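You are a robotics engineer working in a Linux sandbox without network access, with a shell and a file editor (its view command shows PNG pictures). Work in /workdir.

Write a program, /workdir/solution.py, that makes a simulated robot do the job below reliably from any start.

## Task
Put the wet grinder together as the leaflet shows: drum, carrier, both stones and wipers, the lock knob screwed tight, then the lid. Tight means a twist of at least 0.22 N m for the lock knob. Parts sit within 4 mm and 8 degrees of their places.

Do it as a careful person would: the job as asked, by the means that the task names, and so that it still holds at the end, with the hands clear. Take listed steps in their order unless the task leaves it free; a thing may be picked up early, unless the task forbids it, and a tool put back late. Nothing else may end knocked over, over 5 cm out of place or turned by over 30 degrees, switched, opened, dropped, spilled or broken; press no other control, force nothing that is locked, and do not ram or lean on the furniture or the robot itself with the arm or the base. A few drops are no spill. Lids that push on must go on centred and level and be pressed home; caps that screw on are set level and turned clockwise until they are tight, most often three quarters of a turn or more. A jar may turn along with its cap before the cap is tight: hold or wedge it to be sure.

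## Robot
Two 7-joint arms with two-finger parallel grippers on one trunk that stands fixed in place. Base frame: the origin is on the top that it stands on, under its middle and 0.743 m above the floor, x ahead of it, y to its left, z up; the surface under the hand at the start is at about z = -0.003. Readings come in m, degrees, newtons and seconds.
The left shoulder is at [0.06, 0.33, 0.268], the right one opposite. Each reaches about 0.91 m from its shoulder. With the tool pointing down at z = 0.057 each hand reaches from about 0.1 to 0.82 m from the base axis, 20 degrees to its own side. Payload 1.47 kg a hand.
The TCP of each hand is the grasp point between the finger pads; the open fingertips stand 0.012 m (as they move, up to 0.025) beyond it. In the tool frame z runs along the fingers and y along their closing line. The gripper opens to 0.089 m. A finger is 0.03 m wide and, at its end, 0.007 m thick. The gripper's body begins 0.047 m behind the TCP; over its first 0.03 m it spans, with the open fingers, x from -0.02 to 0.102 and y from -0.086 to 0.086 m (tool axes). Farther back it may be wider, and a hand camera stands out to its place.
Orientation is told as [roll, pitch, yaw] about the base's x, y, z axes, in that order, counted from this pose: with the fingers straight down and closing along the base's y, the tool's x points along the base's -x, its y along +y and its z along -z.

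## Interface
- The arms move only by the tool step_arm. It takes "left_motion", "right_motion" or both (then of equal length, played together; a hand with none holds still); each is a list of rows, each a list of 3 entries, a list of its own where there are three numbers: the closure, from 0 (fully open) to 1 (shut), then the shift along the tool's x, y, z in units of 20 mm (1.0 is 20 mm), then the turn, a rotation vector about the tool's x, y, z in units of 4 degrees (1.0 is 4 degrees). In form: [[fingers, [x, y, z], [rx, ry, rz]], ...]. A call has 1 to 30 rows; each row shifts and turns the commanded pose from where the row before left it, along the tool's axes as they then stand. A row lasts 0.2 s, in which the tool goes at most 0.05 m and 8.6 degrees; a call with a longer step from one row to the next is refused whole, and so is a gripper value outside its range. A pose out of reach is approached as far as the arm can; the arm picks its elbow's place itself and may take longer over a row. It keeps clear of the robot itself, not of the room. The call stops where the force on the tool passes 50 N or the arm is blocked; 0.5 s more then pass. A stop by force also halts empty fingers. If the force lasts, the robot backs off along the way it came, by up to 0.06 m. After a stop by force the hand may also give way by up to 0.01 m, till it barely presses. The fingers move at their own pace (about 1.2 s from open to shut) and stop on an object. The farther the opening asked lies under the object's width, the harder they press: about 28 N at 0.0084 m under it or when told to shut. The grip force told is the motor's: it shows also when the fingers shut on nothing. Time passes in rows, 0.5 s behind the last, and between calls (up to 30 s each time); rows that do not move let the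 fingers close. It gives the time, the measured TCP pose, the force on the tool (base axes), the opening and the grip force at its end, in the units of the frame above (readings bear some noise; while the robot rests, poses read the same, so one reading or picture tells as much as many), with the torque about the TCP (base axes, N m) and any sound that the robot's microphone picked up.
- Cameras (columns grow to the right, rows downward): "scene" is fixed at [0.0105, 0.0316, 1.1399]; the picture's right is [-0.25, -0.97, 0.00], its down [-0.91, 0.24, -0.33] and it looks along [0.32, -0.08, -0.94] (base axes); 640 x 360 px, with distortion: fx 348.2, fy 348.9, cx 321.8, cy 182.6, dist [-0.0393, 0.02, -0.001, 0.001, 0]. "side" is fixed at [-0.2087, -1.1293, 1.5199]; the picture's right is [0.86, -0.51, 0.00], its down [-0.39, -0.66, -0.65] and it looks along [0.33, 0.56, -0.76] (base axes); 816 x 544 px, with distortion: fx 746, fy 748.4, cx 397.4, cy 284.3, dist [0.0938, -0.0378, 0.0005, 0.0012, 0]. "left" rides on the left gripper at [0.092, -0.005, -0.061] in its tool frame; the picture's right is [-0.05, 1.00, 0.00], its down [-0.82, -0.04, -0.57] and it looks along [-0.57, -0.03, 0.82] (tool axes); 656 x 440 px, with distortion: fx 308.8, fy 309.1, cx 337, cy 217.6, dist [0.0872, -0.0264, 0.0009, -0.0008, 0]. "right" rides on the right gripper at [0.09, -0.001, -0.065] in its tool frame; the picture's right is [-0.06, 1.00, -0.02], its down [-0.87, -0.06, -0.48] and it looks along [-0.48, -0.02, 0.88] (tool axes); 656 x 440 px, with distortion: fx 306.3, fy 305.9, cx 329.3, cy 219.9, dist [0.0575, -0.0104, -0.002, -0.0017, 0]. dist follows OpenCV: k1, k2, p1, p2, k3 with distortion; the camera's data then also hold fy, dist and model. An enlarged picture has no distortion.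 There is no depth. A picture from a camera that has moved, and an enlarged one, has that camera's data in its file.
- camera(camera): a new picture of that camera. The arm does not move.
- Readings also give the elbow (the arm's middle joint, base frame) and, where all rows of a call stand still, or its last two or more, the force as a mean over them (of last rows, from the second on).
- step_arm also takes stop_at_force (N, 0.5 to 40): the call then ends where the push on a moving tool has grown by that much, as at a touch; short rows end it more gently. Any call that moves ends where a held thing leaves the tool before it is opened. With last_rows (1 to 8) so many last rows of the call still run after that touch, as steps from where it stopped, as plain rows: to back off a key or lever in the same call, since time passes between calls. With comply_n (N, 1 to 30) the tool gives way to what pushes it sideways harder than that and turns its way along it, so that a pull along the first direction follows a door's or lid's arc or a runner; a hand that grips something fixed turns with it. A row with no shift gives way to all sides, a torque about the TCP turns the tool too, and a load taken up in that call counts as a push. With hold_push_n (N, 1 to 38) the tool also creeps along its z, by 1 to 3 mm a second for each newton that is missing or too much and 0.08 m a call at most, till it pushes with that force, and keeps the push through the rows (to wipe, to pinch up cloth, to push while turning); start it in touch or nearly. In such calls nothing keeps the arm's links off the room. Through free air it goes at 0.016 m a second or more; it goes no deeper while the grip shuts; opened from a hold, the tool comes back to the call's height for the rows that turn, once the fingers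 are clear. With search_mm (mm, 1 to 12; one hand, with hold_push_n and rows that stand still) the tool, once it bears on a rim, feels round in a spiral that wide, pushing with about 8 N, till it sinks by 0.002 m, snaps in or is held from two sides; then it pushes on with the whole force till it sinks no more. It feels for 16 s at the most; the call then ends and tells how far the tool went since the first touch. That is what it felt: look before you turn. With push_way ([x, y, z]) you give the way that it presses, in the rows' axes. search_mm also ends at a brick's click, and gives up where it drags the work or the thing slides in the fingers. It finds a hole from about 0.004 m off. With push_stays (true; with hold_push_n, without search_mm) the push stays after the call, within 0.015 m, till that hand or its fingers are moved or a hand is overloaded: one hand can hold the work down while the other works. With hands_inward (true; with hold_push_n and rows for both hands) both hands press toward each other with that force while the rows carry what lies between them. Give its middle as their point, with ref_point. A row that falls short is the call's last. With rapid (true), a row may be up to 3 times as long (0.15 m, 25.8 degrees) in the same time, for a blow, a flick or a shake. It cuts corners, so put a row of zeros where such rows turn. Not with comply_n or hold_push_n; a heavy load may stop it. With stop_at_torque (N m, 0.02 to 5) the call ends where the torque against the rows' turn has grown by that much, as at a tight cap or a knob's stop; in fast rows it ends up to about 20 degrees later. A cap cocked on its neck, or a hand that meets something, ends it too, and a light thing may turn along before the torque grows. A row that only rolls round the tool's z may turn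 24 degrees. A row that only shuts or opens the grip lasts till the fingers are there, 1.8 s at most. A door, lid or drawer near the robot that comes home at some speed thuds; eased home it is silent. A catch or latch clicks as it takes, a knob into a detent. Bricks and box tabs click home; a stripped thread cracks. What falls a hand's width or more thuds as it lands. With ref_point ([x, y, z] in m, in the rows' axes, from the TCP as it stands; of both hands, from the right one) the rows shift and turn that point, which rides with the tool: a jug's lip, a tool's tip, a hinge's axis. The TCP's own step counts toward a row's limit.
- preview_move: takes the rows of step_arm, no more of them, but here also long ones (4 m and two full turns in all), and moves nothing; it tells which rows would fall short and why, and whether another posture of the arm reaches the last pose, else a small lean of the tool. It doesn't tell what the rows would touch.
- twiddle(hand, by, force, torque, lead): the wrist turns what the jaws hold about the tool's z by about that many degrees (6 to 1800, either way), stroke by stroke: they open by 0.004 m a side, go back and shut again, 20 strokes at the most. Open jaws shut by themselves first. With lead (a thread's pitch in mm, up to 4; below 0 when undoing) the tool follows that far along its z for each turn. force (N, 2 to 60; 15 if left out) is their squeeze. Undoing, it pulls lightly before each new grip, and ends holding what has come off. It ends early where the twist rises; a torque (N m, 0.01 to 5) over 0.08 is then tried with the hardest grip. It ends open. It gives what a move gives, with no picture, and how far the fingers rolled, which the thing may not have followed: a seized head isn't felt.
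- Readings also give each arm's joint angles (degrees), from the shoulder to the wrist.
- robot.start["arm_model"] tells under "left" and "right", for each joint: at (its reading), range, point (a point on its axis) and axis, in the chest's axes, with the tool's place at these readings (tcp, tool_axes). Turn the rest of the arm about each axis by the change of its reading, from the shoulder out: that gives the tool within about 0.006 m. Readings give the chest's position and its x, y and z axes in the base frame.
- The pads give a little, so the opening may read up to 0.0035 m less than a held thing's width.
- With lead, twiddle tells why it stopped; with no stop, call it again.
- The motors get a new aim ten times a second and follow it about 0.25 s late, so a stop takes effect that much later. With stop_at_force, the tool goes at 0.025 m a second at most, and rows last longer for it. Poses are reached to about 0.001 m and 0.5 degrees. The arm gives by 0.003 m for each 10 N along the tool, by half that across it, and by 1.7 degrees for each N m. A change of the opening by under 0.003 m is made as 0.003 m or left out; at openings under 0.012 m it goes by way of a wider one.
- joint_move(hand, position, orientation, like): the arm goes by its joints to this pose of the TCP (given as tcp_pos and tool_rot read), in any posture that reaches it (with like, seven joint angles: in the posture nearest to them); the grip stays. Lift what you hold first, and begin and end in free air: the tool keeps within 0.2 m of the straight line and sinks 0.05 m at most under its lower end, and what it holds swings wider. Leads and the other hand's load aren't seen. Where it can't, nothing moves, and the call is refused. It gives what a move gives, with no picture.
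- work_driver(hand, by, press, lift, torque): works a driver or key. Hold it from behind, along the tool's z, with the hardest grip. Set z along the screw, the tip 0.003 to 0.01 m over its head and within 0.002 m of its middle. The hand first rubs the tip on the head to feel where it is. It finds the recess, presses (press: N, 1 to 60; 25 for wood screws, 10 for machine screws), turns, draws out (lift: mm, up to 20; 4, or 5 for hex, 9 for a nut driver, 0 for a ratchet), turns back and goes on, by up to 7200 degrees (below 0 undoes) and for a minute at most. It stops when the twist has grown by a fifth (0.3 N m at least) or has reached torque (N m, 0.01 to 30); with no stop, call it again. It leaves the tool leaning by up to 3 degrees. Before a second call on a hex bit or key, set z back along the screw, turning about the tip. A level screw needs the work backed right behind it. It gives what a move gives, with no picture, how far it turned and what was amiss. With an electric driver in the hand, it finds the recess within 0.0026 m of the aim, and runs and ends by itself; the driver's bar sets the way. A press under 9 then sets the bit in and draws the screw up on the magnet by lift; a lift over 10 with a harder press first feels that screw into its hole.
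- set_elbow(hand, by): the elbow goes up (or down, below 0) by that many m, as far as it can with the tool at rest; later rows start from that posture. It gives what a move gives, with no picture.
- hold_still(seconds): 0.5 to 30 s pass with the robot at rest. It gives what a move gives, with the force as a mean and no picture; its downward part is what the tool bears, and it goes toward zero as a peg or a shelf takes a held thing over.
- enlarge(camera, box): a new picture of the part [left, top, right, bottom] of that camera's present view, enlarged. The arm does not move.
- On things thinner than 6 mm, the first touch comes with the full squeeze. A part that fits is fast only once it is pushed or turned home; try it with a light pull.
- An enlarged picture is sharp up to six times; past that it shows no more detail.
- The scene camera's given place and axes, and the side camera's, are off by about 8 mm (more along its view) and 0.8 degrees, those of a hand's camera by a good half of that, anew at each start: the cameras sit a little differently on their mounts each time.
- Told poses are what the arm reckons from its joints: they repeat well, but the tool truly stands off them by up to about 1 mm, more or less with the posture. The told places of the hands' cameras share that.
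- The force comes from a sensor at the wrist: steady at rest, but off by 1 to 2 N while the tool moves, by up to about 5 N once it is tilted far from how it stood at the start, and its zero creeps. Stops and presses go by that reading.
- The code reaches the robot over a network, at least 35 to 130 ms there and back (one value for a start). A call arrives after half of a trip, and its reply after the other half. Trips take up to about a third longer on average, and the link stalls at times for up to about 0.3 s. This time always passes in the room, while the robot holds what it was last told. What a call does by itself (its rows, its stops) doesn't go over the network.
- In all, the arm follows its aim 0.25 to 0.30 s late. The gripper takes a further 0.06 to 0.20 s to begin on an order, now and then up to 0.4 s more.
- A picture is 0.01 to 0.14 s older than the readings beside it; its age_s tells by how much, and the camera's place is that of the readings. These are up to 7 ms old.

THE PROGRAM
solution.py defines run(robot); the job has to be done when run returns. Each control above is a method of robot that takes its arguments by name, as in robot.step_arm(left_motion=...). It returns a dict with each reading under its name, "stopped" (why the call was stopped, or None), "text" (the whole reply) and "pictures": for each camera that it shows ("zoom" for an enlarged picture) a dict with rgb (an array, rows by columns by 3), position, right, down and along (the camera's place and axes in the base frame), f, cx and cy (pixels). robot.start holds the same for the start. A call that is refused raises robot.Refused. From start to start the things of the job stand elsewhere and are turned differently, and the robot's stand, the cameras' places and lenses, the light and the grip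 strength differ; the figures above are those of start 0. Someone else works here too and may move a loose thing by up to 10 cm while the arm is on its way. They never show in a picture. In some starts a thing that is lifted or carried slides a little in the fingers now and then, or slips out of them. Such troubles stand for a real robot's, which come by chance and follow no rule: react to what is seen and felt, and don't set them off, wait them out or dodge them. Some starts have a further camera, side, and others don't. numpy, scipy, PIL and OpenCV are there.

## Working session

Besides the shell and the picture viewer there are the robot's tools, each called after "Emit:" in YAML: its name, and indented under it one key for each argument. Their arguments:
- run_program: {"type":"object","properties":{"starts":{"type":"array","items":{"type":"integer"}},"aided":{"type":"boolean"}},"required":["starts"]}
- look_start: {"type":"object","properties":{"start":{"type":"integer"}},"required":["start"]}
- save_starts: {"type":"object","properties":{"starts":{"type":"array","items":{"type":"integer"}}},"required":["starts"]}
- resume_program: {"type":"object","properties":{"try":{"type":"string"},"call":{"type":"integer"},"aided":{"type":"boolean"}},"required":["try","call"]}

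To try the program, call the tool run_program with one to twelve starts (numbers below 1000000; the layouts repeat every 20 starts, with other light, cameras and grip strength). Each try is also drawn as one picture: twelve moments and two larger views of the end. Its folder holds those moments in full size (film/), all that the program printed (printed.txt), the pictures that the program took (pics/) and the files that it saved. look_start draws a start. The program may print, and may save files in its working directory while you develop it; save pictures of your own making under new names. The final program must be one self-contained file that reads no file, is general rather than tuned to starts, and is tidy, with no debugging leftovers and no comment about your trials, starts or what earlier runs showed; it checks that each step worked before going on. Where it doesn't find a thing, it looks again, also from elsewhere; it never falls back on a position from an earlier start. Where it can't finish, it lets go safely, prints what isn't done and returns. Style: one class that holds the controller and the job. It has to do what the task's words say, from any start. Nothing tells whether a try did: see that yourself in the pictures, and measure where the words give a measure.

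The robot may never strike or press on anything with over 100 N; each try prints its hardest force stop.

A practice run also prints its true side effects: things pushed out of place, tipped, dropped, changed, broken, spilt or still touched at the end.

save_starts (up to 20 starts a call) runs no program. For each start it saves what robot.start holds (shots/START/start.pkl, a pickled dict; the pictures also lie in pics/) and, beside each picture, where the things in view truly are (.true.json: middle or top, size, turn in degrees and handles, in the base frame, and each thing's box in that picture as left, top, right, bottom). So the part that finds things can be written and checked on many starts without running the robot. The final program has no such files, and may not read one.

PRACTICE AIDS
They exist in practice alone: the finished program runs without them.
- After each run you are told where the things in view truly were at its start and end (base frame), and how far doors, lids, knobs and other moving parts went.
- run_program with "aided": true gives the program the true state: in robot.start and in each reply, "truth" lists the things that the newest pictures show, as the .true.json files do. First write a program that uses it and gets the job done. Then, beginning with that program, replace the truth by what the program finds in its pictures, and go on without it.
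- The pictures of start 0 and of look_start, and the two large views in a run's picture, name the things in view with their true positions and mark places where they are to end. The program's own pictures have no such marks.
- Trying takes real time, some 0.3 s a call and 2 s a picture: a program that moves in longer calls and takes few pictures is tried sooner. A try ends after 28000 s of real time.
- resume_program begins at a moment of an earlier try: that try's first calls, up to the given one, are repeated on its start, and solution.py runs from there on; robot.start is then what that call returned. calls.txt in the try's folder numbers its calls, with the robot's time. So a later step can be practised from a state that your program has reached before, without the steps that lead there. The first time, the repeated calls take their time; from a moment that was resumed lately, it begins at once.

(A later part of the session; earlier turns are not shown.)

```bash
cd /workdir/dev; sed -n 1,400p body.py
```

```text
# ---------------------------------------------------------------- what is known of the parts

SIDES = {"left": 1, "right": -1}
OTHER = {"left": "right", "right": "left"}
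ORDER = ("drum", "carrier", "stone", "stone", "wiper", "wiper", "knob", "lid")
STAND = stand_model()
MODELS = {"base": base_model(), "drum": drum_model(), "carrier": carrier_model(), "stone": stone_model(),
          "wiper": wiper_model(), "knob": knob_model(), "lid": lid_model(), "holder": holder_model()}

# The turn about z, in degrees, after which a part looks the same; 0 where it is round.
PERIODS = {"base": 360, "drum": 0, "carrier": 180, "stone": 180, "wiper": 180, "knob": 60, "lid": 0}

# How a part stands out: its tint, the solids that show it, their middle and radius, and what looks alike.
LOOKS = {
    "base": Bag(tint=(1, -1, -0.7, 0), patch=MODELS["base"].solids[:5:4], middle=(0, 153.6, 109), radius=45, alike=()),
    "drum": Bag(tint=(-1, -1, -1, 0), patch=[lathe([(89, 106)]) / 1000], middle=(0, 0, 106), radius=80,
                alike=("stand", "base", "lid", "carrier")),
    "lid": Bag(tint=(1, -1, 0, 0), patch=MODELS["lid"].solids[1:3], middle=(0, 0, 37), radius=12,
               alike=("base", "knob")),
    "carrier": Bag(tint=(-1, -1, -1, 0), patch=MODELS["carrier"].solids, middle=(0, 0, 45), radius=50,
                   alike=("stand", "base", "drum", "lid", "stone", "holder")),
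    "knob": Bag(tint=(1, -1, 0, 0), patch=MODELS["knob"].solids, middle=(0, 0, 13), radius=16,
                alike=("base", "lid")),
    "stone": Bag(tint=(-1, -1, 0, 6), patch=MODELS["stone"].solids, middle=(0, 0, 0), radius=24,
                 alike=("stand", "base", "drum", "carrier")),
    "wiper": Bag(tint=(1, 0.3, 0.5, 0), patch=MODELS["wiper"].solids, middle=(0, 0, -25), radius=16,
                 alike=("base", "lid", "knob")),
}

# Where a part ends: what carries it and its places on that; then, as heights above such a place: where it first
# meets something, the lowest and highest that the hand may aim for, and where it has surely gone in; and how far
# off it may be seen to sit.
PLACES = {
    "drum": Bag(host="base", seats=[(0, 0, 71.3)], entry=107, aims=(-3, 0), taken=3.5, play=4),
    "carrier": Bag(host="base", seats=[(0, 0, 85.9)], entry=92, aims=(-3, 0), taken=3.5, play=4),
    "stone": Bag(host="carrier", seats=[(44.4, 0, 19.3), (-44.4, 0, 19.3)], entry=96, aims=(0, 18), taken=20, play=4),
    "wiper": Bag(host="carrier", seats=[(0, 58.3, 84.3), (0, -58.3, 84.3)], entry=90, aims=(0, 42), taken=60, play=7),
    "knob": Bag(host="base", seats=[(0, 0, 165.5)], entry=30, aims=(-3, 0), taken=11.3, play=3.5),
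    "lid": Bag(host="drum", seats=[(0, 0, 100.7)], entry=9, aims=(0.7, 0.7), taken=3, play=4),
}

# How far a fitted part that carries others may have shifted (mm) and turned (degrees) about its bearing.
WOBBLE = {"base": [1.5, 1.5, 0.1, 0.01, 0.01, 0.01], "drum": [1, 1, 0.3, 0.1, 0.1, 0.1],
          "carrier": [0.6, 0.6, 0.3, 2, 1, 2.5]}

# Where a part is held: the point, the tool's yaws, the width, how far the fingertips pass the point, and a cost.
GRIPS = {
    "drum": [((0, 0, 64), range(0, 360, 30), 22.1, 14, 0)],
    "carrier": [((0, 0, 73.5), (90, 270), 24, 7.5, 0), ((0, 58, 60), (90, 270), 14.7, 10, 8),
                ((0, -58, 60), (90, 270), 14.7, 10, 8), ((0, 0, 22), (0, 180), 58.9, 10, 8)],
    "stone": [((0, 0, 0), (0, 180), 46.2, 4.5, 0), ((0, 0, 0), (90, 270), 60.7, 12, 8)],
    "wiper": [((0, 0, -8), (0, 180), 33.3, 7, 3), ((0, 0, -8), (90, 270), 12.9, 7, 0),
              ((0, 0, -40), (0, 180), 24, 10, 10), ((0, 0, -72), (0, 180), 24, 10, 10)],
    "knob": [((0, 0, 14.5), range(0, 360, 60), 30, 7, 0), ((0, 0, 14.5), range(30, 360, 60), 35, 7, 8)],
    "lid": [((0, 0, 41), range(0, 360, 30), 22.7, 9, 0)],
}
WALL = Bag(radius=86.5, height=88, width=5, gap=24)  # where and how each of two hands pinches the drum
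AWKWARD = 8  # a grip that costs this much serves only to set a part down anew
STEEPEST = 56  # how far the tool may lean, in degrees
PITCH, TORQUE = 1.25, 0.33  # the lock knob's thread in mm, and the twist that it is given in N m
PATIENCE = 12  # tries for one part

# Spots on the table (x, y to the hand's side, yaw, slant) that each hand looks at, round by round.
VANTAGES = ([(0.36, 0.36, 90, 8), (0.36, 0.12, 130, 8)],
            [(0.2, 0.52, 20, 8), (0.5, 0.3, -90, 8), (0.24, 0.06, -20, 8)],
            [(0.3, 0.4, -130, 8), (0.42, 0.04, 60, 8)],
            [(0.15, 0.85, 0, 20), (0.48, 0.75, 0, 20), (0.64, 0.42, 0, 20), (0.58, 0.08, 0, 20), (0.1, 0, 0, 8)])


def orientations(kind, tumbled):
    """The ways a part may be turned: standing, or lying anyhow."""
    spins = [rot([0, 0, spin]) for spin in range(0, PERIODS[kind] or 1, 15 if tumbled else 5)]
    if not tumbled:
        return spins
    z, around = np.linspace(-0.995, 0.995, 200), np.arange(200) * np.pi * (3 - np.sqrt(5))
    ups = np.c_[np.sqrt(1 - z ** 2) * np.cos(around), np.sqrt(1 - z ** 2) * np.sin(around), z]
    return [align(UP, up) @ spin for up in ups for spin in spins]


def astray(kind, A, B):
    """The angle between two poses of a part, its symmetry allowed for."""
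    D = inv(A) @ B
    if kind == "stone":
        return np.degrees(np.arccos(min(1, abs(D[0, 0]))))
    twist = wrap(heading(D[:3, 0]), PERIODS[kind]) if PERIODS[kind] else 0
    return max(angle(D[:3, 2], UP), abs(twist))


def tilt(kind, T):
    """How far a part is from standing, in degrees."""
    return abs(90 - angle(T[:3, 0], UP)) if kind == "stone" else angle(T[:3, 2], UP)


def cheapest(options):
    """The options that are possible, in the order of their cost."""
    return sorted((option for option in options if option.cost < np.inf), key=lambda option: option.cost)


# ---------------------------------------------------------------- the job

class Grinder:
    """Drives both arms and puts the grinder together.

    Each known thing has a kind and a pose; while a hand holds it, the pose is in that tool's frame.
    While both hands carry a thing, helper is the second hand's pose in the frame of the one that leads.
    A step that fails raises RuntimeError; the job then goes on from what is still known.
    """

    def __init__(self, robot):
        self.robot = robot
        self.now = dict(robot.start)
        self.shoulder, self.mount, self.lens = {}, {}, {}
        for hand in SIDES:
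            point = robot.start["arm_model"][hand]["point"][1]
            self.shoulder[hand] = np.add(robot.start["chest position"], point)
            self.lens[hand] = make_view(robot.start["pictures"][hand])
            self.mount[hand] = inv(self.tool(hand)) @ self.lens[hand].told
        self.error = {hand: np.eye(4) for hand in SIDES}
        self.closure = {hand: 0.0 for hand in SIDES}
        self.asked = {hand: self.tool(hand) for hand in SIDES}
        self.scale, self.table = 1.08, -0.005
        self.things, self.traces, self.unseen, self.spots = [], [], [], []
        self.random = np.random.default_rng(0)
        self.tries = self.drum_lifts = 0
        self.helper = None

    # ------------------------------------------------------------ readings

    def call(self, control, **arguments):
        reply = getattr(self.robot, control)(**arguments)
        self.now.update(reply)
        return reply

    def tool(self, hand):
        turned = Rotation.from_euler("xyz", self.now[hand + "_tool_rot"], degrees=True).as_matrix()
        return pose(turned @ DOWN, self.now[hand + "_tcp_pos"])

    def aim(self, hand):
        """The pose from which the next rows count; the tool follows it in steps of 1 mm and half a degree."""
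        D = inv(self.tool(hand)) @ self.asked[hand]
        return self.tool(hand) @ nudge([*np.clip(D[:3, 3] * 1000, -0.55, 0.55), *np.clip(rotvec(D), -0.28, 0.28)])

    def gap(self, hand):
        return self.now[hand + "_finger_gap"] * 1000

    def camera(self, hand):
        return self.tool(hand) @ self.mount[hand] @ self.error[hand]

    def mm(self, *lengths):
        """Metres on the actual set for nominal mm."""
        return np.squeeze(lengths) * self.scale / 1000

    def where(self, thing):
        return self.tool(thing.hand) @ thing.pose if thing.hand else thing.pose

    def corners(self, thing, T=None):
        return apply((self.where(thing) if T is None else T) @ sized(self.scale), MODELS[thing.kind].corners)

    def load(self, hand):
        return next((thing for thing in self.things if thing.hand == hand), None)

    def known(self, kind):
        return [thing for thing in self.things if thing.kind == kind]

    def fitted(self, kind):
        return [thing for thing in self.known(kind) if thing.seat is not None]

    def loose(self):
        return [thing for thing in self.things if thing.kind in ORDER and thing.seat is None]

    def clutter(self, but):
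        """Points all over the things that stand on the table."""
        return np.vstack([apply(thing.pose @ sized(self.scale), MODELS[thing.kind].cloud[::5])
                          for thing in self.things if not thing.hand and thing is not but])

    def forget(self, thing):
        """Drops a thing from what is known, leaving a trace of where it last stood."""
        self.things = [other for other in self.things if other is not thing]
        self.traces.append((thing.kind, apply(thing.home, self.mm(*LOOKS[thing.kind].middle))))

    def lost(self, thing, why):
        """Forgets where a thing is; gives the error to raise."""
        self.forget(thing)
        return RuntimeError(f"the {thing.kind} {why}")

    # ------------------------------------------------------------ motion

    def polar(self, hand, T):
        """A tool pose as radius, azimuth, height, yaw and leans, all as seen from the arm's foot."""
        out = T[:3, 3] - self.shoulder[hand]
        lean = align(UP, -T[:3, 2])
        yaw = heading((lean.T @ T[:3, :3] @ DOWN)[:, 0])
        leans = rot([0, 0, -heading(out)]) @ rotvec(lean)
        return np.array([norm(out[:2]), heading(out), T[2, 3], (yaw - heading(out)) % 360, *leans[:2]])

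    def from_polar(self, hand, c):
        around = rot([0, 0, c[1]])
        place = self.shoulder[hand] * [1, 1, 0] + around @ [c[0], 0, c[2]]
        return pose(facing(c[1] + c[3], around @ [*c[4:], 0]), place)

    def polar_now(self, hand):
        """The present pose, its yaw counted the way the wrist is wound."""
        c = self.polar(hand, self.tool(hand))
        wound = 180 + SIDES[hand] * self.now[hand + "_joint angles"][6]
        c[3] = wound + wrap(c[3] - wound)
        return c

    def rows(self, hand, path):
        """The rows for a path. The arm takes shifts in tenths of a mm, so what is left over is carried on."""
        here, rows = self.aim(hand), []
        for T in path:
            D = inv(here) @ T
            D[:3, 3] = np.round(D[:3, 3], 4)
            here = here @ D
            rows.append([self.closure[hand], list(D[:3, 3] / 0.02), list(rotvec(D) / 4)])
        return rows

    def play(self, hand, path, **options):
        """Runs the tool along a path of poses; tells why it was stopped, if it was."""
        paths = {hand: path} if self.helper is None else {hand: path, OTHER[hand]: [T @ self.helper for T in path]}
        rows = {arm: self.rows(arm, paths[arm]) for arm in paths}
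        for first in range(0, len(path), 30):
            motions = {arm + "_motion": rows[arm][first:first + 30] for arm in paths}
            stopped = self.call("step_arm", **motions, **options)["stopped"]
            if stopped:
                self.asked.update({arm: self.tool(arm) for arm in paths})
                return stopped
        self.asked.update({arm: paths[arm][-1] for arm in paths})
        return None

    def stay(self, hand, rows, **options):
        return self.play(hand, [self.aim(hand)] * rows, **options)

    def move(self, hand, T, pace=0.02, **options):
        """A straight move at pace m a row."""
        start = self.aim(hand)
        D = inv(start) @ T
        count = int(max(norm(D[:3, 3]) / pace, norm(rotvec(D)) / 6)) + 1
        return self.play(hand, [between(start, T, k / count) for k in range(1, count + 1)] + [T] * 2, **options)

    def settle(self, hand, T):
        """Moves through free air till the tool reads as asked."""
        for tolerance in (0.0003, 0.0003, 0.0015):
            if self.move(hand, T):
                break
            if norm((self.aim(hand) - T)[:3, 3]) < tolerance:
                return
        raise RuntimeError(f"the {hand} hand does not get there")

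    def grip(self, hand, gap):
        """Sets the opening in mm; 0 holds."""
        for arm in [hand] if self.helper is None else SIDES:
            self.closure[arm] = float(np.clip(1 - gap / OPEN, 0, 1))
        self.stay(hand, 1)

    def cruise(self, T, thing=None, held=None):
        """The TCP height from which the hand and its load pass over everything."""
        points = hand_model(46).corners
        if thing:
            points = np.vstack([points, self.corners(thing, thing.pose if held is None else held)])
        tops = [self.corners(other)[:, 2].max() for other in self.things if not other.hand]
        return max([self.table + self.mm(178), *tops]) + 0.025 - (points @ T[2, :3]).min()

    def route(self, hand, a, T, thing=None, held=None):
        """The corners of the way from a to pose T, in polar form: up, round the arm's foot and down."""
        b = self.polar(hand, T)
        height = max(self.cruise(self.from_polar(hand, c), thing, held) for c in np.linspace(a, b, 5))
        return [a, np.r_[a[:2], max(a[2], height), a[3:]], np.r_[b[:2], max(b[2], height), b[3:]], b]

    def travel(self, hand, T):
        """Goes to a pose over the top of everything, with the other arm out of the way."""
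        self.park(OTHER[hand])
        if not self.sweep(hand, T) or abs(self.now[hand + "_joint angles"][0]) > 155:
            self.unwind(hand)
            if not self.sweep(hand, T):
                raise RuntimeError(f"the {hand} hand does not reach")

    def unwind(self, hand):
        """Backs away from the arms' feet, rises and tries for the plainest posture, far from the joints' ends."""
        for at in self.shoulder.values():
            out = (self.tool(hand)[:3, 3] - at) * [1, 1, 0]
            if norm(out) < 0.18:
                self.move(hand, shift(*out * 0.3 + UP * 0.02) @ self.tool(hand), 0.005, stop_at_force=5)
        radius, azimuth, _, yaw, *leans = self.polar_now(hand)
        height = self.cruise(self.tool(hand), self.load(hand)) + 0.07
        self.sweep(hand, self.from_polar(hand, [np.clip(radius, 0.4, 0.5), azimuth, height, yaw, *leans]))
        plain = [-SIDES[hand] * azimuth, 0, 0, 90, 0, 90, SIDES[hand] * (yaw - 180)]
        with suppress(self.robot.Refused):
            self.call("set_elbow", hand=hand, by=0.3)
            self.call("joint_move", hand=hand, position=self.now[hand + "_tcp_pos"],
                      orientation=self.now[hand + "_tool_rot"], like=plain)
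        self.asked[hand] = self.tool(hand)
        note("unwound", self.now[hand + "_joint angles"])

    def sweep(self, hand, T):
        """Follows the route to a pose; tells whether the tool got there."""
        corners, path = self.route(hand, self.polar_now(hand), T, self.load(hand)), []
        for a, b in zip(corners, corners[1:]):
            marks = [self.from_polar(hand, c) for c in np.linspace(a, b, 11)]
            steps = [inv(A) @ B for A, B in zip(marks, marks[1:])]
            count = np.ceil(14 * max(max(norm(D[:3, 3]) / 0.04, norm(rotvec(D)) / 7.5) for D in steps) - 1e-3)
            eased = 0.5 - 0.5 * np.cos(np.linspace(0, np.pi, int(count) + 1)[1:])
            path += [self.from_polar(hand, a + (b - a) * share) for share in eased]
        stopped = self.play(hand, path + [T] * 3)
        if stopped:
            raise RuntimeError(stopped)
        return norm(self.tool(hand)[:3, 3] - T[:3, 3]) < 0.015

    def park(self, hand):
        T = self.from_polar(hand, [0.26, 50 * SIDES[hand], 0.4, 180 - 60 * SIDES[hand], 0, 0])
        if norm(self.tool(hand)[:3, 3] - T[:3, 3]) > 0.02:
            self.sweep(hand, T)

    # ------------------------------------------------------------ reach and room

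    def wrist(self, hand, T):
        """Where the forearm ends at a tool pose, from the shoulder."""
        out = T[:3, 3] - 0.247 * T[:3, 2] - self.shoulder[hand]
        across = out * [1, 1, 0] - T[:3, 2] * (out[:2] @ T[:2, 2])
        return out - 0.076 * across / norm(across)

    def strain(self, hand, T):
        """How awkward a pose is for an arm; infinite where it is surely out of reach."""
        wrist = norm(self.wrist(hand, T))
        _, azimuth, _, yaw, sideways, _ = self.polar(hand, T)
        if not 0.115 < wrist < 0.65 or abs(yaw - 180) > 168 or abs(azimuth) > 125:
            return np.inf
        return (max(0, 0.17 - wrist) * 40 + max(0, wrist - 0.45) * 5 + max(0, wrist - 0.6) * 60
                + ((yaw - 180) / 170) ** 4 + abs(sideways) / 60)

    def reaches(self, hand, stops, thing=None, held=None):
        """Whether the arm can go from stop to stop, high enough for a load."""
        self.park(OTHER[hand])
        here, path = self.polar_now(hand), []
        for T in stops:
            _, a, b, here = self.route(hand, here, T, thing, held)
            path += [self.from_polar(hand, c) for c in np.linspace(a, b, 5)] + [T]
        return self.previewed({hand: path})

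    def previewed(self, paths):
        try:
            reply = self.robot.preview_move(**{hand + "_motion": self.rows(hand, paths[hand]) for hand in paths})
        except self.robot.Refused:
            return False
        return "every row is in reach" in reply["text"]

    def apart(self, model, M, but=None, limit=0.01):
        """How near a model comes to the table and what stands on it, up to a limit; below zero inside."""
        least = min(limit, apply(M, model.corners)[:, 2].min() - self.table)
        others = [(MODELS[thing.kind], thing.pose @ sized(self.scale))
                  for thing in self.things if not thing.hand and thing is not but]
        for other, N in [(STAND, shift(z=self.table)), *others]:
            least = clearance(model, apply(inv(M) @ N, other.cloud), least)
            least = clearance(other, apply(inv(N) @ M, model.cloud), least)
            if least < 0:
                break
        return least

    def room(self, hand, T, gap, but=None):
        """How near the hand comes to anything.

        It has no room where the forearm is near a thing, or where it leans out over the leaflet behind the base.
        """
        wrist = self.wrist(hand, T)
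        elbow = wrist / 2 + UP * np.sqrt(max(0, 0.325 ** 2 - wrist @ wrist / 4))
        forearm = self.shoulder[hand] + np.linspace(wrist, elbow, 4)[:3, None]
        tip, heel = apply(inv(self.known("base")[0].pose) @ T, [[0, 0, 0], [0, 0, -0.29]])[:, 1]
        if heel > max(tip, 0.1) + 0.13 or (norm(self.clutter(but) - forearm).min(1) < (0.11, 0.085, 0.08)).any():
            return 0.0
        return self.apart(hand_model(round(gap)), T, but)

    # ------------------------------------------------------------ seeing

    def viewpoint(self, hand, target, yaw, slant, distance):
        """The tool pose that shows a target from a distance, slant degrees off the vertical."""
        mount = self.mount[hand]
        ray = mount[:3, :3] @ rot([5, 0, 0]) @ UP
        pitch = rot([0, np.degrees(np.arctan2(-ray[0], ray[2])) - slant, 0])
        at = np.array(target, float)
        for _ in range(8):
            R = rot([0, 0, heading(at - self.shoulder[hand]) + yaw]) @ pitch @ DOWN
            T = pose(R, target - R @ (mount[:3, 3] + ray * distance))
            at = (at + T[:3, 3]) / 2
        return T

    def visit(self, hand, T):
        """Goes to a pose if it is in reach."""
        if self.strain(hand, T) == np.inf or not self.reaches(hand, [T]):
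            return False
        self.travel(hand, T)
        if self.closure[hand]:
            self.grip(hand, OPEN)
        return True

    def look(self, hand, points=None):
        """A picture from a hand, enlarged round some points if they are given."""
        size = np.array(self.lens[hand].rgb.shape[1::-1])
        middle = half = size / 2
```

```bash
cd /workdir; ls runs/061_start705 runs/062_start700; cat runs/061_start705/printed.txt | head -20; cat runs/062_start700/printed.txt | head -30; echo; cat runs/060_start700/printed.txt | head -30; sed -n 395,412p runs/060_start700/calls.txt | cut -c1-200; sed -n 275,292p runs/060_start705/calls.txt | cut -c1-200
```

```text
runs/061_start705:
calls.txt
film
film.png
printed.txt
solution.py

runs/062_start700:
calls.txt
film
film.png
printed.txt
solution.py
{'stopped': "stopped in row 27 (left hand): the force on the tool changed by as much as was asked; the commanded pose now lies on the row's line, as far along as the tool got", 'left_tcp_pos': [0.4347, 0.0446, 0.2496], 'left_tool_rot': [0.7, -14.1, 24.2], 'left_contact_force': [-1.4, -1.3, 0.7], 'left_moment': [0.19, -0.18, 0.03], 'left_finger_gap': 0.0136, 'right_tcp_pos': [0.2262, -0.5287, 0.4], 'right_tool_rot': [0.1, -0.2, -170.0], 'right_contact_force': [0.4, 0.1, -0.4], 'right_moment': [0.0, 0.07, -0.03], 'right_finger_gap': 0.0883, 'stopped in row 27 (left hand)': "the force on the tool changed by as much as was asked; the commanded pose now lies on the row's line, as far along as the tool got"}
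{'stopped': "stopped in row 19 (right hand): the force on the tool changed by as much as was asked; the commanded pose now lies on the row's line, as far along as the tool got", 'left_tcp_pos': [0.2265, 0.5292, 0.4001], 'left_tool_rot': [0.0, -0.1, 170.1], 'left_contact_force': [-0.1, -0.8, 0.6], 'left_moment': [0.12, -0.01, -0.02], 'left_finger_gap': 0.0887, 'right_tcp_pos': [0.3157, -0.0775, 0.2061], 'right_tool_rot': [-0.2, 0.2, -110.0], 'right_contact_force': [-1.2, 0.0, -0.1], 'right_moment': [-0.17, 0.07, 0.01], 'right_finger_gap': 0.0296, 'stopped in row 19 (right hand)': "the force on the tool changed by as much as was asked; the commanded pose now lies on the row's line, as far along as the tool got"}

Trying again: the fingers missed the carrier
Trying again: the knob did not go home
Trying again: the knob could not be taken where it lay
Trying again: the knob could not be taken where it lay
Trying again: the knob could not be taken where it lay
Trying again: the knob could not be taken where it lay
Trying again: the knob could not be taken where it lay
Trying again: the knob could not be taken where it lay
Trying again: the knob could not be taken where it lay
Trying again: the knob could not be taken where it lay
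Trying again: the knob could not be taken where it lay
Trying again: the knob could not be taken where it lay
Not fitted: knob, lid
395 892.1 s step_arm
396 893.1 s step_arm
397 893.2 s enlarge
398 895.9 s step_arm
399 896.0 s preview_move
400 902.5 s step_arm
401 902.5 s enlarge
402 902.7 s enlarge
403 904.0 s step_arm
404 908.5 s step_arm
405 930.5 s twiddle
406 932.1 s step_arm
407 934.9 s step_arm
408 936.3 s step_arm
409 937.7 s step_arm
410 937.8 s enlarge
411 938.0 s preview_move
412 942.2 s step_arm
275 589.8 s step_arm
276 589.9 s preview_move
277 596.8 s step_arm
278 599.9 s step_arm
279 600.0 s enlarge
280 600.2 s enlarge
281 601.6 s step_arm
282 607.7 s step_arm
283 609.0 s step_arm
284 611.6 s step_arm
285 613.4 s step_arm
286 615.3 s step_arm
287 615.4 s enlarge
288 622.2 s step_arm
289 623.1 s step_arm
290 623.3 s preview_move
291 627.0 s step_arm
292 627.1 s enlarge
```

```bash
cd /workdir/dev; sed -n 400,680p body.py; cat shapes.py
```

```text
        middle = half = size / 2
        if points is not None:
            pixels = np.clip(project(self.lens[hand], apply(inv(self.camera(hand)), points)), 0, size)
            half = half * np.clip((np.ptp(pixels, axis=0) * 1.08 / size).max() + 0.04, 1 / 6, 1)
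            middle = np.clip((pixels.min(0) + pixels.max(0)) / 2, half, size - half)
        frame = [int(v) for v in (*(middle - half), *(middle + half))]
        view = make_view(self.call("enlarge", camera=hand, box=frame)["pictures"]["zoom"])
        view.hand, view.gap, view.tool = hand, self.gap(hand), view.told @ inv(self.mount[hand])
        return view

    def eye(self, view):
        return view.told @ self.error[view.hand]

    def screen(self, view, thing):
        """Notes in a view what may hide the thing; the lid is clear."""
        eye = self.eye(view)
        view.screens = [(hand_model(round(view.gap)), inv(view.tool) @ eye)]
        view.screens += [(MODELS[other.kind], inv(self.where(other) @ sized(self.scale)) @ eye)
                         for other in self.things if other is not thing and other.kind != "lid"]

    def refine(self, thing, views, T, spread, reach, frame=None):
        """Fits a thing to views from pose T on; gives the pose and the share of its outline that agrees.

        spread is how far it may have shifted (mm) and turned (degrees), in a frame or else about its origin.
        """
        for view in views:
            self.screen(view, thing)
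        frame = shift(*T[:3, 3]) if frame is None else frame
        cameras, rest = [inv(self.eye(view)) @ frame for view in views], inv(frame) @ T @ sized(self.scale)

        def place(x):
            slips = [shift(*x[6 + 2 * k:8 + 2 * k] / 1000) for k in range(len(views))]
            return [slip @ camera @ nudge(x) @ rest for slip, camera in zip(slips, cameras)]

        slack = [0.3 if len(views) > 1 else 0.01] * 2 * len(views)
        sights = [(view, MODELS[thing.kind]) for view in views]
        x, shown, agreed = fit(sights, place, [*spread, *slack], narrowing(reach, 0.7))
        return frame @ nudge(x) @ inv(frame) @ T, agreed.sum() / max(shown.sum(), 30 * len(views))

    def calibrate(self, base):
        """Measures the cameras' mounting, the set's size and the table's height on the fingers and the base."""
        fingers, views = [], []
        start = base.pose @ sized(self.scale)
        for hand, side in SIDES.items():
            for yaw, slant, distance in ((130, 48, 0.26), (80, 10, 0.4), (10, 14, 0.27), (-70, 35, 0.4),
                                         (-120, 48, 0.27)):
                T = self.viewpoint(hand, apply(start, [0, 0, 0.12]), 180 - side * yaw, slant, distance)
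                if self.visit(hand, T):
                    shown = MODELS["base"].solids[:5 if distance > 0.3 else 4]
                    views.append(self.look(hand, apply(start, np.vstack(shown))))
                    self.screen(views[-1], base)
                    for tip in paired([box(-20, 20, 38, 60, -22, 20) / 1000]) if distance > 0.3 else ():
                        fingers.append(self.look(hand, apply(self.tool(hand), tip)))
        if len(views) < 4:
            return False
        best = self.solve_calibration(start, views, fingers)
        for yaw in (0, -6, 6, -12, 12, 0):
            other = self.solve_calibration(best.base @ turn(z=yaw), views, fingers)
            best = max(best, other, key=lambda result: result.share)
        if best.share > 0.84:
            self.error, self.scale, self.table = best.errors, norm(best.base[:3, 0]), best.base[2, 3]
            base.pose = best.base @ sized(1 / self.scale)
        return best.share > 0.84

    def solve_calibration(self, start, views, fingers):
        """Fits the cameras' errors and the base's pose and size to views of the base and the fingers."""
        def unpack(x):
            errors = {"left": nudge(x[:6]), "right": nudge(x[6:12])}
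            return errors, start @ nudge([*x[12:15], 0, 0, x[15]]) @ sized(1 + x[16] / 100)

        def place(x):
            errors, T = unpack(x)
            cameras = {hand: inv(self.mount[hand] @ errors[hand]) for hand in SIDES}
            return ([cameras[view.hand] @ inv(view.tool @ nudge(x[17 + 6 * k:])) @ T for k, view in enumerate(views)]
                    + [cameras[view.hand] for view in fingers])

        sights = [(view, MODELS["base"]) for view in views] + [(view, hand_model(OPEN)) for view in fingers]
        spread = [4, 4, 6, 0.4, 0.4, 0.4] * 2 + [10, 10, 6, 4, 5] + [0.25, 0.25, 0.25, 0.03, 0.03, 0.03] * len(views)
        x, shown, agreed = fit(sights, place, spread, narrowing(20, 0.5))
        note("calibrated", x[:17], agreed / (shown + 1))
        errors, T = unpack(x)
        return Bag(errors=errors, base=T, share=(agreed / (shown + 1))[:len(views)].mean())

    # ------------------------------------------------------------ finding

    def tinted(self, view, kind, distance, masked):
        """A coarse copy of a view with the tint of a kind, blank where the robot and masked kinds are."""
        view = shrunk(view, min(1, distance / view.f / 0.0015))
        tint, camera = tint_map(view.rgb, LOOKS[kind].tint), inv(self.eye(view))
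        others = [(hand_model(round(view.gap)), view.tool)] + [(STAND, shift(z=self.table))] * ("stand" in masked)
        others += [(MODELS[thing.kind], self.where(thing) @ sized(self.scale))
                   for thing in self.things if thing.kind in masked]
        cover = sum(silhouette(view, model.solids, camera @ M, tint.shape) for model, M in others)
        view.free = cv2.dilate(cover, np.ones((3, 3))) == 0
        view.tint = np.where(view.free, tint, np.median(tint[view.free] if view.free.any() else tint))
        return view

    def pixels(self, view, points):
        """For each point its pixel's number in a view, and whether that shows it."""
        pixels = project(view, apply(inv(self.eye(view)), points))
        shown = inside(view, pixels)
        column, row = np.where(shown[:, None], np.round(pixels), 0).astype(int).T
        return row * view.rgb.shape[1] + column, shown & view.free[row, column]

    def blobs(self, kind, views, masked, reach):
        """The places within a reach where views agree on a blob of the kind's tint, the clearest first."""
        look = LOOKS[kind]
        radius, step = self.mm(look.radius), max(0.005, self.mm(look.radius) / 6)
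        rest = self.table + self.mm(look.middle[2]) - MODELS[kind].corners[:, 2].min() * self.scale
        points = lattice(np.arange(-0.1, 0.85, step), np.arange(-1.1, 1.1, step), np.arange(0.005, 0.24, 0.012))
        away = np.min([norm(points[:, :2] - at[:2]) for at in self.shoulder.values()], 0)
        points = points[away < np.where(points[:, 2] < 0.04, reach, 0.72)]
        total, count = 0, 0.7
        for view in views:
            distance = view.told[2, 3] - rest
            view = self.tinted(view, kind, distance, masked)
            size = radius * view.f / distance
            index, shown = self.pixels(view, points)
            tint = np.maximum(view.tint, np.median(view.tint))
            total += (blur(tint, 0.5 * size) - blur(tint, 1.3 * size)).ravel()[index] * shown
            count += shown
        score = total / count * np.interp(np.abs(points[:, 2] - rest), (0.01, 0.04), (1, 0.75))
        while True:
            best = points[score.argmax()]
            note("blob", kind, best * 1000, score.max())
            yield best
            score[norm((points - best) * [1, 1, 0.4]) < 2 * radius] = -np.inf

    def match(self, kind, views, seed, turns, masked):
        """Distinct poses near a seed at which the kind's silhouette stands out from its rim, the best first."""
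        look = LOOKS[kind]
        points = seed + lattice(*[np.arange(-15, 16) * 0.003] * 3)
        body = shift(*-self.mm(*look.middle))
        span = norm(np.vstack(look.patch) * self.scale + body[:3, 3]).max()
        lenses = []
        for view in views:
            camera = inv(self.eye(view))
            centre = apply(camera, seed)
            view = self.tinted(view, kind, norm(centre), masked)
            if inside(view, project(view, centre)):
                half = int(1.25 * span * view.f / centre[2]) + 6
                canvas = Bag(f=view.f, centre=view.centre - project(view, centre) + half)
                lenses.append((blur(view.tint, 0.8), camera, canvas, (2 * half + 1,) * 2, *self.pixels(view, points)))
        found = []
        for R in turns:
            T, score = pose(R, seed) @ body, np.zeros(len(points))
            for tint, camera, canvas, size, index, shown in lenses:
                mask = silhouette(canvas, look.patch, camera @ T @ sized(self.scale), size)
                rim = cv2.dilate(mask, np.ones((9, 9))) - mask
                kernel = (mask / (mask.sum() + 1) - rim / (rim.sum() + 1)) * mask.sum() ** 0.25
                score += cv2.filter2D(tint, -1, kernel - kernel.mean()).ravel()[index] * shown
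            foot = points[:, 2] - seed[2] + apply(T @ sized(self.scale), MODELS[kind].corners)[:, 2].min() - self.table
            score[(foot < -0.006) | (foot > (0.006 if kind == "base" else 0.25))] = -np.inf
            found.append(Bag(score=score.max(), pose=pose(R, points[score.argmax()]) @ body))
        distinct = []
        for guess in sorted(found, key=lambda guess: -guess.score)[:300]:
            if all(astray(kind, guess.pose, other.pose) > 25 for other in distinct) and len(distinct) < 8:
                distinct.append(guess)
        return distinct

    def inspect(self, point, radius):
        """Enlarged pictures of a spot from two sides."""
        around = point + lattice(*[(-0.012, 0.012)] * 2, (0, 0.02))
        others = [(MODELS[thing.kind], inv(thing.pose @ sized(self.scale)))
                  for thing in self.things if not thing.hand and thing.kind not in ("lid", "holder")]
        options, views, rays = [], [], []
        for hand, yaw, slant in product(SIDES, range(30, 360, 30), (25, 12)):
            T = self.viewpoint(hand, point, yaw, slant, 0.42)
            eye = (T @ self.mount[hand])[:3, 3]
            ends = np.vstack([around, around + 0.2 * (around - eye)])
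            crossed = np.any([hidden(model, apply(M, eye), apply(M, ends)) for model, M in others], 0)
            cost = self.strain(hand, T) + 5 * crossed.mean() + 4 * norm(point - self.shoulder[hand])
            if cost < np.inf and not self.load(hand):
                options.append(Bag(cost=cost + self.random.uniform(0, 0.3), hand=hand, tool=T, ray=eye - point))
        for _ in range(min(10, len(options))):
            costs = [option.cost - sum(angle(option.ray, ray) for ray in rays) / 20 for option in options]
            option = options.pop(int(np.argmin(costs)))
            if self.visit(option.hand, option.tool):
                views.append(self.look(option.hand, point + lattice(*[(-radius, radius)] * 2, (0,))))
                rays.append(option.ray)
                if len(views) == 2:
                    return views
        return []

    def identify(self, thing, views, seed, masked):
        """The pose of a thing that views show near a seed, or None."""
        kind, found = thing.kind, []
        for tumbled in (False, True):
            for guess in self.match(kind, views, seed, orientations(kind, tumbled), masked)[:8 if tumbled else 3]:
                T, share = self.refine(thing, views, guess.pose, [5, 5, 5, *[8 if tumbled else 2] * 2, 8], 8)
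                threaded = any(norm((T - goal)[:2, 3]) < 0.008 and T[2, 3] - goal[2, 3] < self.mm(PLACES[kind].entry)
                               for goal in self.seats(kind).values())
                gap = 0 if threaded else self.apart(MODELS[kind], T @ sized(self.scale), *self.known("holder"))
                floats = gap > 0.006 and self.corners(thing, T)[:, 2].min() > self.table + self.mm(40)
                share *= not floats and gap > (-0.006 if tumbled else -0.003)
                found.append(Bag(pose=T, share=share, score=share - 15 * abs(gap)))
                note("guess", kind, tumbled, guess.score, share, gap, T[:3, 3] * 1000, tilt(kind, T))
            best = max(found, key=lambda guess: guess.score)
            if best.share > (0.6 if tumbled else 0.68):
                show(self, views, thing, best.pose, "found", best.share)
                return self.levelled(thing, best.pose)
        show(self, views, thing, best.pose, "rejected", best.share)
        return None

    def levelled(self, thing, T):
        """A measured pose, set level and on the table where it nearly is."""
        if thing.kind == "stone":
            T = T @ turn(x=-heading([T[2, 2], T[2, 1]]))
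        if tilt(thing.kind, T) < (1 if thing.kind == "lid" else 3):
            T = pose(align(T[:3, 2], UP) @ T[:3, :3], T[:3, 3])
        gap = self.corners(thing, T)[:, 2].min() - self.table
        return shift(z=-gap) @ T if gap < 0.002 else T

    def find(self, kind, seeds, masked, views=()):
        """Looks closer at likely places of a part till one holds it."""
        thing = Bag(kind=kind, pose=None, hand=None, seat=0 if kind == "base" else None)
        for seed in seeds:
            if kind == "base":
                thing.pose = self.match(kind, views, seed, orientations(kind, False), masked)[0].pose
                thing.pose = thing.pose if self.calibrate(thing) else None
            else:
                span = norm(MODELS[kind].corners * self.scale - self.mm(*LOOKS[kind].middle)).max()
                close = self.inspect(seed, min(span + 0.03, 0.11))
                thing.pose = self.identify(thing, close, seed, masked) if close else None
            if thing.pose is not None:
                if kind not in ("base", "knob"):
                    thing.seat = next((seat for seat, goal in self.seats(kind).items() if self.sits(thing, goal)), None)
                thing.home = thing.pose
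                self.things.append(thing)
                return

    def missing(self):
        return [kind for kind in LOOKS for _ in range(max(1, ORDER.count(kind)) - len(self.known(kind)))]

    def survey(self):
        """Finds the missing parts: where they last stood, on the table, where they belong, then from other places.

        A part that does not turn up is looked for again when its turn comes.
        """
        def wanted():
            return [kind for kind in self.missing() if kind not in self.unseen or kind in ("base", *self.to_do()[:1])]

        while self.traces:
            kind, seed = self.traces.pop()
            self.find(kind, [seed], (kind,))
        for attempt, vantages in enumerate(VANTAGES):
            for kind in set(wanted()) & set(self.to_do()[:1]) if attempt == 1 else ():
                seeds = [apply(goal, self.mm(*LOOKS[kind].middle)) for goal in self.seats(kind).values()]
                self.find(kind, seeds, (kind,))
            if not wanted():
                break
            views = []
            for (hand, side), (x, y, yaw, slant) in product(SIDES.items(), vantages):
                T = self.viewpoint(hand, (x, side * y, self.table), 180 - side * yaw, slant, 0.56)
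                if not self.load(hand) and self.visit(hand, T):
                    views.append(self.look(hand))
            for kind in wanted():
                masked = (kind,) if attempt == 1 else (kind, *LOOKS[kind].alike)
                seeds = islice(self.blobs(kind, views, masked, 0.88 if attempt > 1 else 0.72), 4 + attempt)
                if kind == "base" or self.known("base"):
                    self.find(kind, seeds, masked, views)
            if not self.spots and not {"stone", "wiper"} & set(self.missing()):
                self.map_table(views)
        self.unseen = self.missing()

    def map_table(self, views):
        """Notes spots that are surely on the table, and the holder under the stones and wipers."""
        places = [thing.pose[:3, 3] for thing in self.things]
        self.spots = [np.r_[(a + b)[:2] / 2, self.table] for a, b in combinations_with_replacement(places, 2)]
        stones, wipers = (np.mean([thing.pose[:3, 3] for thing in self.known(kind)], 0) for kind in ("stone", "wiper"))
        T = pose(rot([0, 0, heading(stones - wipers)]), [*(0.6 * stones + 0.4 * wipers)[:2], self.table])
        holder = Bag(kind="holder", pose=T, hand=None, seat=None)
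        views = [view for view in views if inside(view, project(view, apply(inv(self.eye(view)), T[:3, 3])), 40)]
        if views:
            holder.pose, share = self.refine(holder, views, T, [6, 6, 0.3, 0.1, 0.1, 4], 12)
            show(self, views, holder, holder.pose, "found", share)
            if share > 0.5:
                self.things.append(holder)


# ---------------------------------------------------------------- the parts and the robot

OPEN = 88.8  # the gripper's full opening


def base_model():
    flats = np.vstack([box(-x, x, -y, y, 153.5, 165.5) for x, y in ((3.95, 3.65), (5.35, 1.46))])
    panel = slab(68.16, 36.69, [32.7, 17.7, 17.7, 32.7], [(0, 106.6), (0, 108.65), (1.8, 110.45)]) + [0, 153.6, 0]
    return make_model(
        [lathe([(62.8, 64.3), (62.8, 71.3)], 32), lathe([(5.57, 71.3), (5.57, 153.5)], 16), flats,
         lathe([(3.68, 165.5), (3.68, 176.65), (2.33, 178)], 16), panel],
        bulk=[slab(99, 156, 50, [(0, 0), (0, 63)], 2) + [0, 57, 0],
              slab(80, 49, 25, [(0, 63), (0, 98), (8, 105)], 2) + [0, 153.6, 0]], step=1.5)


def drum_model():
    wall = lathe([(87, 0), (87, 106), (88, 0), (89, 106)], 24).reshape(4, 24, 3)
    return make_model(
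        [lathe([(11.05, 10.6), (11.05, 78.2)], 24)],
        [lathe([(89.23, 106.3)], 64), lathe([(86.28, 106.3)], 64), lathe([(85.47, 10.6)], 64),
         lathe([(6.44, 78.2)], 24)],
        [lathe([(86, 0), (86, 10.5)], 24), *(wall[:, [k - 1, k]].reshape(-1, 3) for k in range(24))])


def carrier_model():
    half = [box(-19.92, 19.92, 25.97, 29.43, 0, 79.53), box(-72.8, 72.8, 25.97, 29.43, 0, 7.5),
            box(-6.4, 6.4, 29.43, 42.1, 53, 66.4), box(-7.36, 7.36, 42.1, 74.42, 52.4, 67.06)]
    for x0, x1 in ((15.74, 20.28), (68.52, 73)):
        prong = extrude([(4.54, 0), (26.5, 0), (26.5, 13.7), (14.7, 35.5), (10.35, 35.5), (4.54, 26.4)], x0, x1)
        half += [prong, prong * [1, -1, 1], box(x0, x1, -4.54, 4.54, 0, 13.15)]
    hole = box(-6.04, 6.04, -4.19, 4.19, 79.53, 79.53)[[0, 2, 6, 4]]
    slot = box(-4.64, 4.64, 43.53, 73.19, 67.06, 67.06)[[0, 2, 6, 4]]
    return make_model([box(-11.97, 11.97, -25.97, 25.97, 67.5, 79.53), *paired(half)], [hole, *paired([slot])])


def stone_model():
    roller = lathe([(22.26, -20.88), (23.08, -20.06), (23.08, 20.06), (22.26, 20.88)], 32)
    axle = lathe([(3.61, -30.35), (3.61, 30.35)], 16)
    return make_model([roller[:, [2, 0, 1]], axle[:, [2, 0, 1]]], step=1.5)


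def wiper_model():
    head = slab(6.44, 16.64, 1.62, [(1.62, -17.2), (0, -15.6), (0, -1.62), (1.62, 0)], 2)
    return make_model([head, box(-1.81, 1.81, -12, 12, -83, -16)], step=1.5)


def knob_model():
    lobes = np.radians(np.arange(6) * 60)[:, None]
    rim = (11.74 * np.exp(1j * lobes) + 5.8 * np.exp(1j * (lobes + np.radians([-30, -15, 0, 15, 30])))).ravel()
    body = [np.c_[rim.real, rim.imag, np.full(len(rim), z)] for z in (6.86, 20.05)]
    return make_model([np.vstack([*body, lathe([(14.55, 21.93)], 24)])], bulk=[lathe([(9, 0), (9, 6.8)], 8)], step=1.0)


def lid_model():
    """The clear rim counts for little, since the drum's lip shows through it."""
    model = make_model([lathe([(90.64, 8.5), (90.64, 9)], 64), lathe([(11.04, 26.2), (8.34, 30.1)], 24),
                        lathe([(8.34, 30.1), (11.35, 43.3), (10.73, 44.7)], 24)],
                       bulk=[lathe([(82, 0), (82, 8.4)], 24)], step=1.5)
    model.weight[norm(model.points[:, :2]) > 0.05] *= 0.15
    return model


def holder_model():
    return make_model([box(-124.8, 124.8, -38.7, 38.7, 0, 10)],
                      bulk=[box(x - 8, x + 8, -20, 20, 10, 37) for x in (-55, -103.6)], step=4.0)


def fingertip(gap):
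    """How far the fingertips stand beyond the TCP at an opening, both in mm."""
    return np.sqrt(55 ** 2 - (gap / 2 - 9) ** 2) - 29.7


@cache
def hand_model(gap):
    """The gripper with its camera in the tool's frame, at an opening in mm."""
    y, tip = gap / 2, fingertip(gap)

    def plate(half, y0, y1, end, corner):
        return slab(half, 20, corner, [(0, y + y0), (0, y + y1)], 3)[:, [0, 2, 1]] + [0, 0, tip + end - 20]

    def link(outline_yz):
        swing = rot([-np.degrees(np.arcsin((y - 9) / 55)), 0, 0])
        return extrude(outline_yz, -1, 1) @ swing.T

    side = [plate(14.64, 0, 1.95, -1.28, 2.7), plate(15.9, 1.95, 6.9, 0, 3.8), plate(7.7, 6.9, 14, -10.3, 2)]
    links = [box(-16, 16, y - 0.1, y + 7, tip - 42, tip - 34),
             extrude(np.add([(7, -30), (14, -30), (33, -58), (27, -68), (4, -50)], [y, tip]), -8, 8),
             link([(-6, -5), (20, 5), (29, 44), (22, 55), (-6, 60)]) * [7, 1, 1] + [0, 35, -90.9],
             link([(-6, -5), (6, -5), (6, 61), (-6, 61)]) * [16, 1, 1] + [0, 20, -75.9]]
    body = [np.vstack([box(-24, 24, -30, 30, -60, -47), box(-30, 30, -50, 50, -100, -80), lathe([(40, -150)], 8)]),
            box(-57, -30, -18, 18, -121, -83), box(76, 113, -24, 24, -102, -60), box(30, 100, -16, 16, -150, -100),
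            lathe([(48, -150), (85, -210), (85, -300)], 8)]
    return make_model(paired(side), bulk=[*paired(links), *body], step=1.0)


def stand_model():
    """The camera pole and the feet of the arms, in the base frame."""
    foot = [lathe([(66, 0), (66, 20), (58, 200)], 12), box(-75, 75, -75, 75, 0, 6)]
    return make_model([], bulk=[lathe([(55, 0), (55, 90)], 12), box(-120, 66, -30, 30, 80, 120),
                                box(-150, 24, -24, 24, 120, 600),
                                *(solid + [60, y, 0] for solid in foot for y in (-330, 330))])
```

```bash
cd /workdir; cat > solution.py <<'EOF'
import cv2, numpy as np
def snap(robot,name,cam,box):
    r=robot.enlarge(camera=cam,box=box); cv2.imwrite(name,r['pictures']['zoom']['rgb'][...,::-1])
def run(robot):
    snap(robot,'a.png','right',[230,150,430,290])
    r=robot.twiddle(hand='right',by=360,lead=1.25,torque=0.33)
    print(r['text'])
    snap(robot,'b.png','right',[130,80,530,360])
EOF
cat runs/062_start700/solution.py; grep -h "lowered knob" runs/04[4]*/log.txt runs/038*/log.txt runs/036*/log.txt runs/030*/log.txt | sed 's/stopped in row [0-9]* ([a-z]* hand): the force on the tool changed by as much as [a-z ]*//' | cut -c1-160 | head -50
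```

```text
def run(robot):
    s = robot.start
    print({k: v for k, v in s.items() if any(w in k for w in ("tcp", "rot", "contact", "gap", "stopped", "moment"))})
[311] lowered knob 0.0 [-0.18 -0.17  8.03] [0.3, -0.2, 0.8] [-0.01, 0.04, 0.02]
[1032] lowered knob 0.0 [ 0.31  0.41 11.03] [0.5, 0.6, 0.4] [-0.01, 0.09, 0.02]
[367] lowered knob 0.0 [-0.16  0.05  8.22] [0.5, 0.3, -0.1] [-0.02, 0.14, 0.0]
[288] lowered knob 0.0 [0.2  0.07 8.64] [-0.1, -0.2, 0.1] [0.04, -0.05, 0.02]
[310] lowered knob 0.0 [-0.42 -0.07  8.03] [0.0, 0.4, 0.0] [-0.07, -0.03, 0.0]
[316] lowered knob 0.0 [-0.41  0.45  7.36] [-0.1, -0.2, 0.9] [-0.03, 0.08, 0.0]
[288] lowered knob 0.0 [-0.07 -0.09 10.5 ] [-0.3, 0.0, -0.4] [0.04, -0.04, -0.01]
[302] lowered knob 0.0 [ 0.03 -0.02  7.39] [1.1, 0.2, 0.3] [0.04, 0.15, -0.01]
[289] lowered knob 0.0 [-0.55  0.16  8.64] [0.4, -0.1, 0.8] [0.02, 0.08, -0.03]
[303] lowered knob 0.0 [-0.07  0.05  8.48] [-0.1, -0.7, 0.2] [0.02, 0.08, 0.01]
[371] lowered knob 0.0 [-0.55  0.06  8.29] [-0.2, 0.3, 0.9] [0.07, -0.03, 0.06]
[310] lowered knob 0.0 [-0.12  0.09  8.8 ] [-0.4, 0.2, 0.1] [-0.03, -0.08, 0.0]
[346] lowered knob 0.0 [-0.85  0.23  7.47] [-0.4, 0.1, 1.0] [0.03, 0.05, 0.02]
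[289] lowered knob 0.0 [-0.31 -0.16  8.9 ] [0.2, 0.3, 0.8] [-0.08, 0.0, -0.01]
[293] lowered knob 0.0 [-0.14 -0.17  7.39] [0.1, 0.1, 0.1] [0.0, 0.01, -0.02]
[292] lowered knob 0.0 [ 0.1  -0.51  9.2 ] [0.3, -0.6, -0.2] [0.08, 0.0, 0.0]
[379] lowered knob 0.0 [-0.7   0.07  8.63] [-0.4, 0.6, 0.9] [-0.02, -0.09, 0.0]
[528] lowered knob 0.0 [-0.28  0.11  7.59] [-0.3, -0.3, 0.1] [0.05, -0.03, 0.0]
[311] lowered knob 0.0 [-0.46 -0.19  8.51] [1.8, 0.1, -0.4] [-0.04, 0.22, 0.0]
[386] lowered knob 0.0 [ 0.27 -0.34 10.08] [-0.3, -0.3, -0.6] [0.02, -0.04, 0.01]
[319] lowered knob 0.0 [-0.05 -0.27  8.58] [-0.4, 0.0, 0.2] [0.02, -0.03, 0.01]
[318] lowered knob 0.0 [-0.27  0.68  7.23] [-0.5, -0.5, 1.1] [0.1, 0.05, 0.02]
[310] lowered knob 0.0 [-0.28  0.32  8.46] [-0.2, -0.1, 1.3] [0.01, -0.05, 0.0]
[289] lowered knob 0.0 [-0.03 -0.04 10.9 ] [0.2, -0.2, -0.3] [0.05, -0.03, -0.01]
[509] lowered knob 0.0 [-0.34 -0.04  7.46] [-0.2, 0.6, 1.3] [-0.13, -0.08, -0.01]
[481] lowered knob 0.0 [-0.31  0.98  8.1 ] [0.0, -0.2, -2.7] [-0.04, 0.05, 0.02]
[294] lowered knob 0.0 [-0.87  0.73  7.22] [-0.3, -0.3, 0.5] [-0.02, 0.02, 0.01]
[383] lowered knob 0.0 [-0.03  0.08  8.06] [0.5, -0.5, 1.0] [0.08, 0.09, 0.03]
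[368] lowered knob 0.0 [ 0.1  -0.46  9.87] [0.0, -1.2, -0.6] [0.13, 0.07, 0.0]
[354] lowered knob 0.0 [-0.29  0.04 11.22] [0.0, -0.4, 0.3] [-0.06, 0.06, -0.01]
[288] lowered knob 0.0 [ 0.    0.28 10.09] [0.0, -0.1, 1.0] [0.0, -0.05, 0.0]
[417] lowered knob 0.0 [ 0.25 -0.81 13.02] [-0.6, 0.0, 0.4] [0.0, -0.02, 0.01]
[422] lowered knob 0.0 [-0.35  0.04  9.29] [-0.4, -2.4, -0.3] [-0.09, 0.01, 0.01]
[819] lowered knob 0.0 [-0.31  0.3   7.55] [0.0, 1.1, 1.0] [-0.17, -0.01, -0.02]
[298] lowered knob 0.0 [-0.17 -0.12  8.96] [0.5, -0.3, 0.9] [0.05, 0.06, -0.01]
[291] lowered knob 0.0 [ 0.34 -0.2   9.59] [0.6, 0.1, 0.9] [0.02, -0.02, -0.01]
[287] lowered knob 0.0 [ 0.03 -0.01  7.36] [-0.6, -0.5, 0.3] [0.09, -0.04, 0.0]
[457] lowered knob 0.0 [ 0.34 -0.23  9.37] [0.7, 0.5, 0.5] [-0.04, 0.19, -0.02]
[295] lowered knob 0.0 [ 0.18 -0.01 10.02] [-0.8, -0.4, 0.6] [0.08, -0.12, -0.01]
[299] lowered knob 0.0 [-0.12  0.24  6.52] [0.3, 0.4, 1.0] [-0.12, -0.03, -0.02]
[322] lowered knob 0.0 [-0.74 -0.21  7.92] [0.2, -0.2, 0.4] [0.02, 0.02, -0.02]
[518] lowered knob 0.0 [-0.15  0.18 11.15] [0.3, 0.0, -0.2] [0.07, -0.07, 0.0]
[390] lowered knob 0.0 [0.35 0.4  8.11] [0.8, 0.4, 0.7] [-0.04, 0.08, 0.01]
[282] lowered knob 0.0 [-0.95 -0.32  9.85] [0.1, -0.1, 0.5] [0.08, 0.07, 0.0]
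[293] lowered knob 0.0 [-0.21  0.24  8.26] [0.0, 0.0, 0.6] [-0.04, -0.06, 0.01]
[316] lowered knob 0.0 [-0.02  0.36  8.29] [0.5, 0.7, 0.2] [-0.14, 0.02, 0.02]
```

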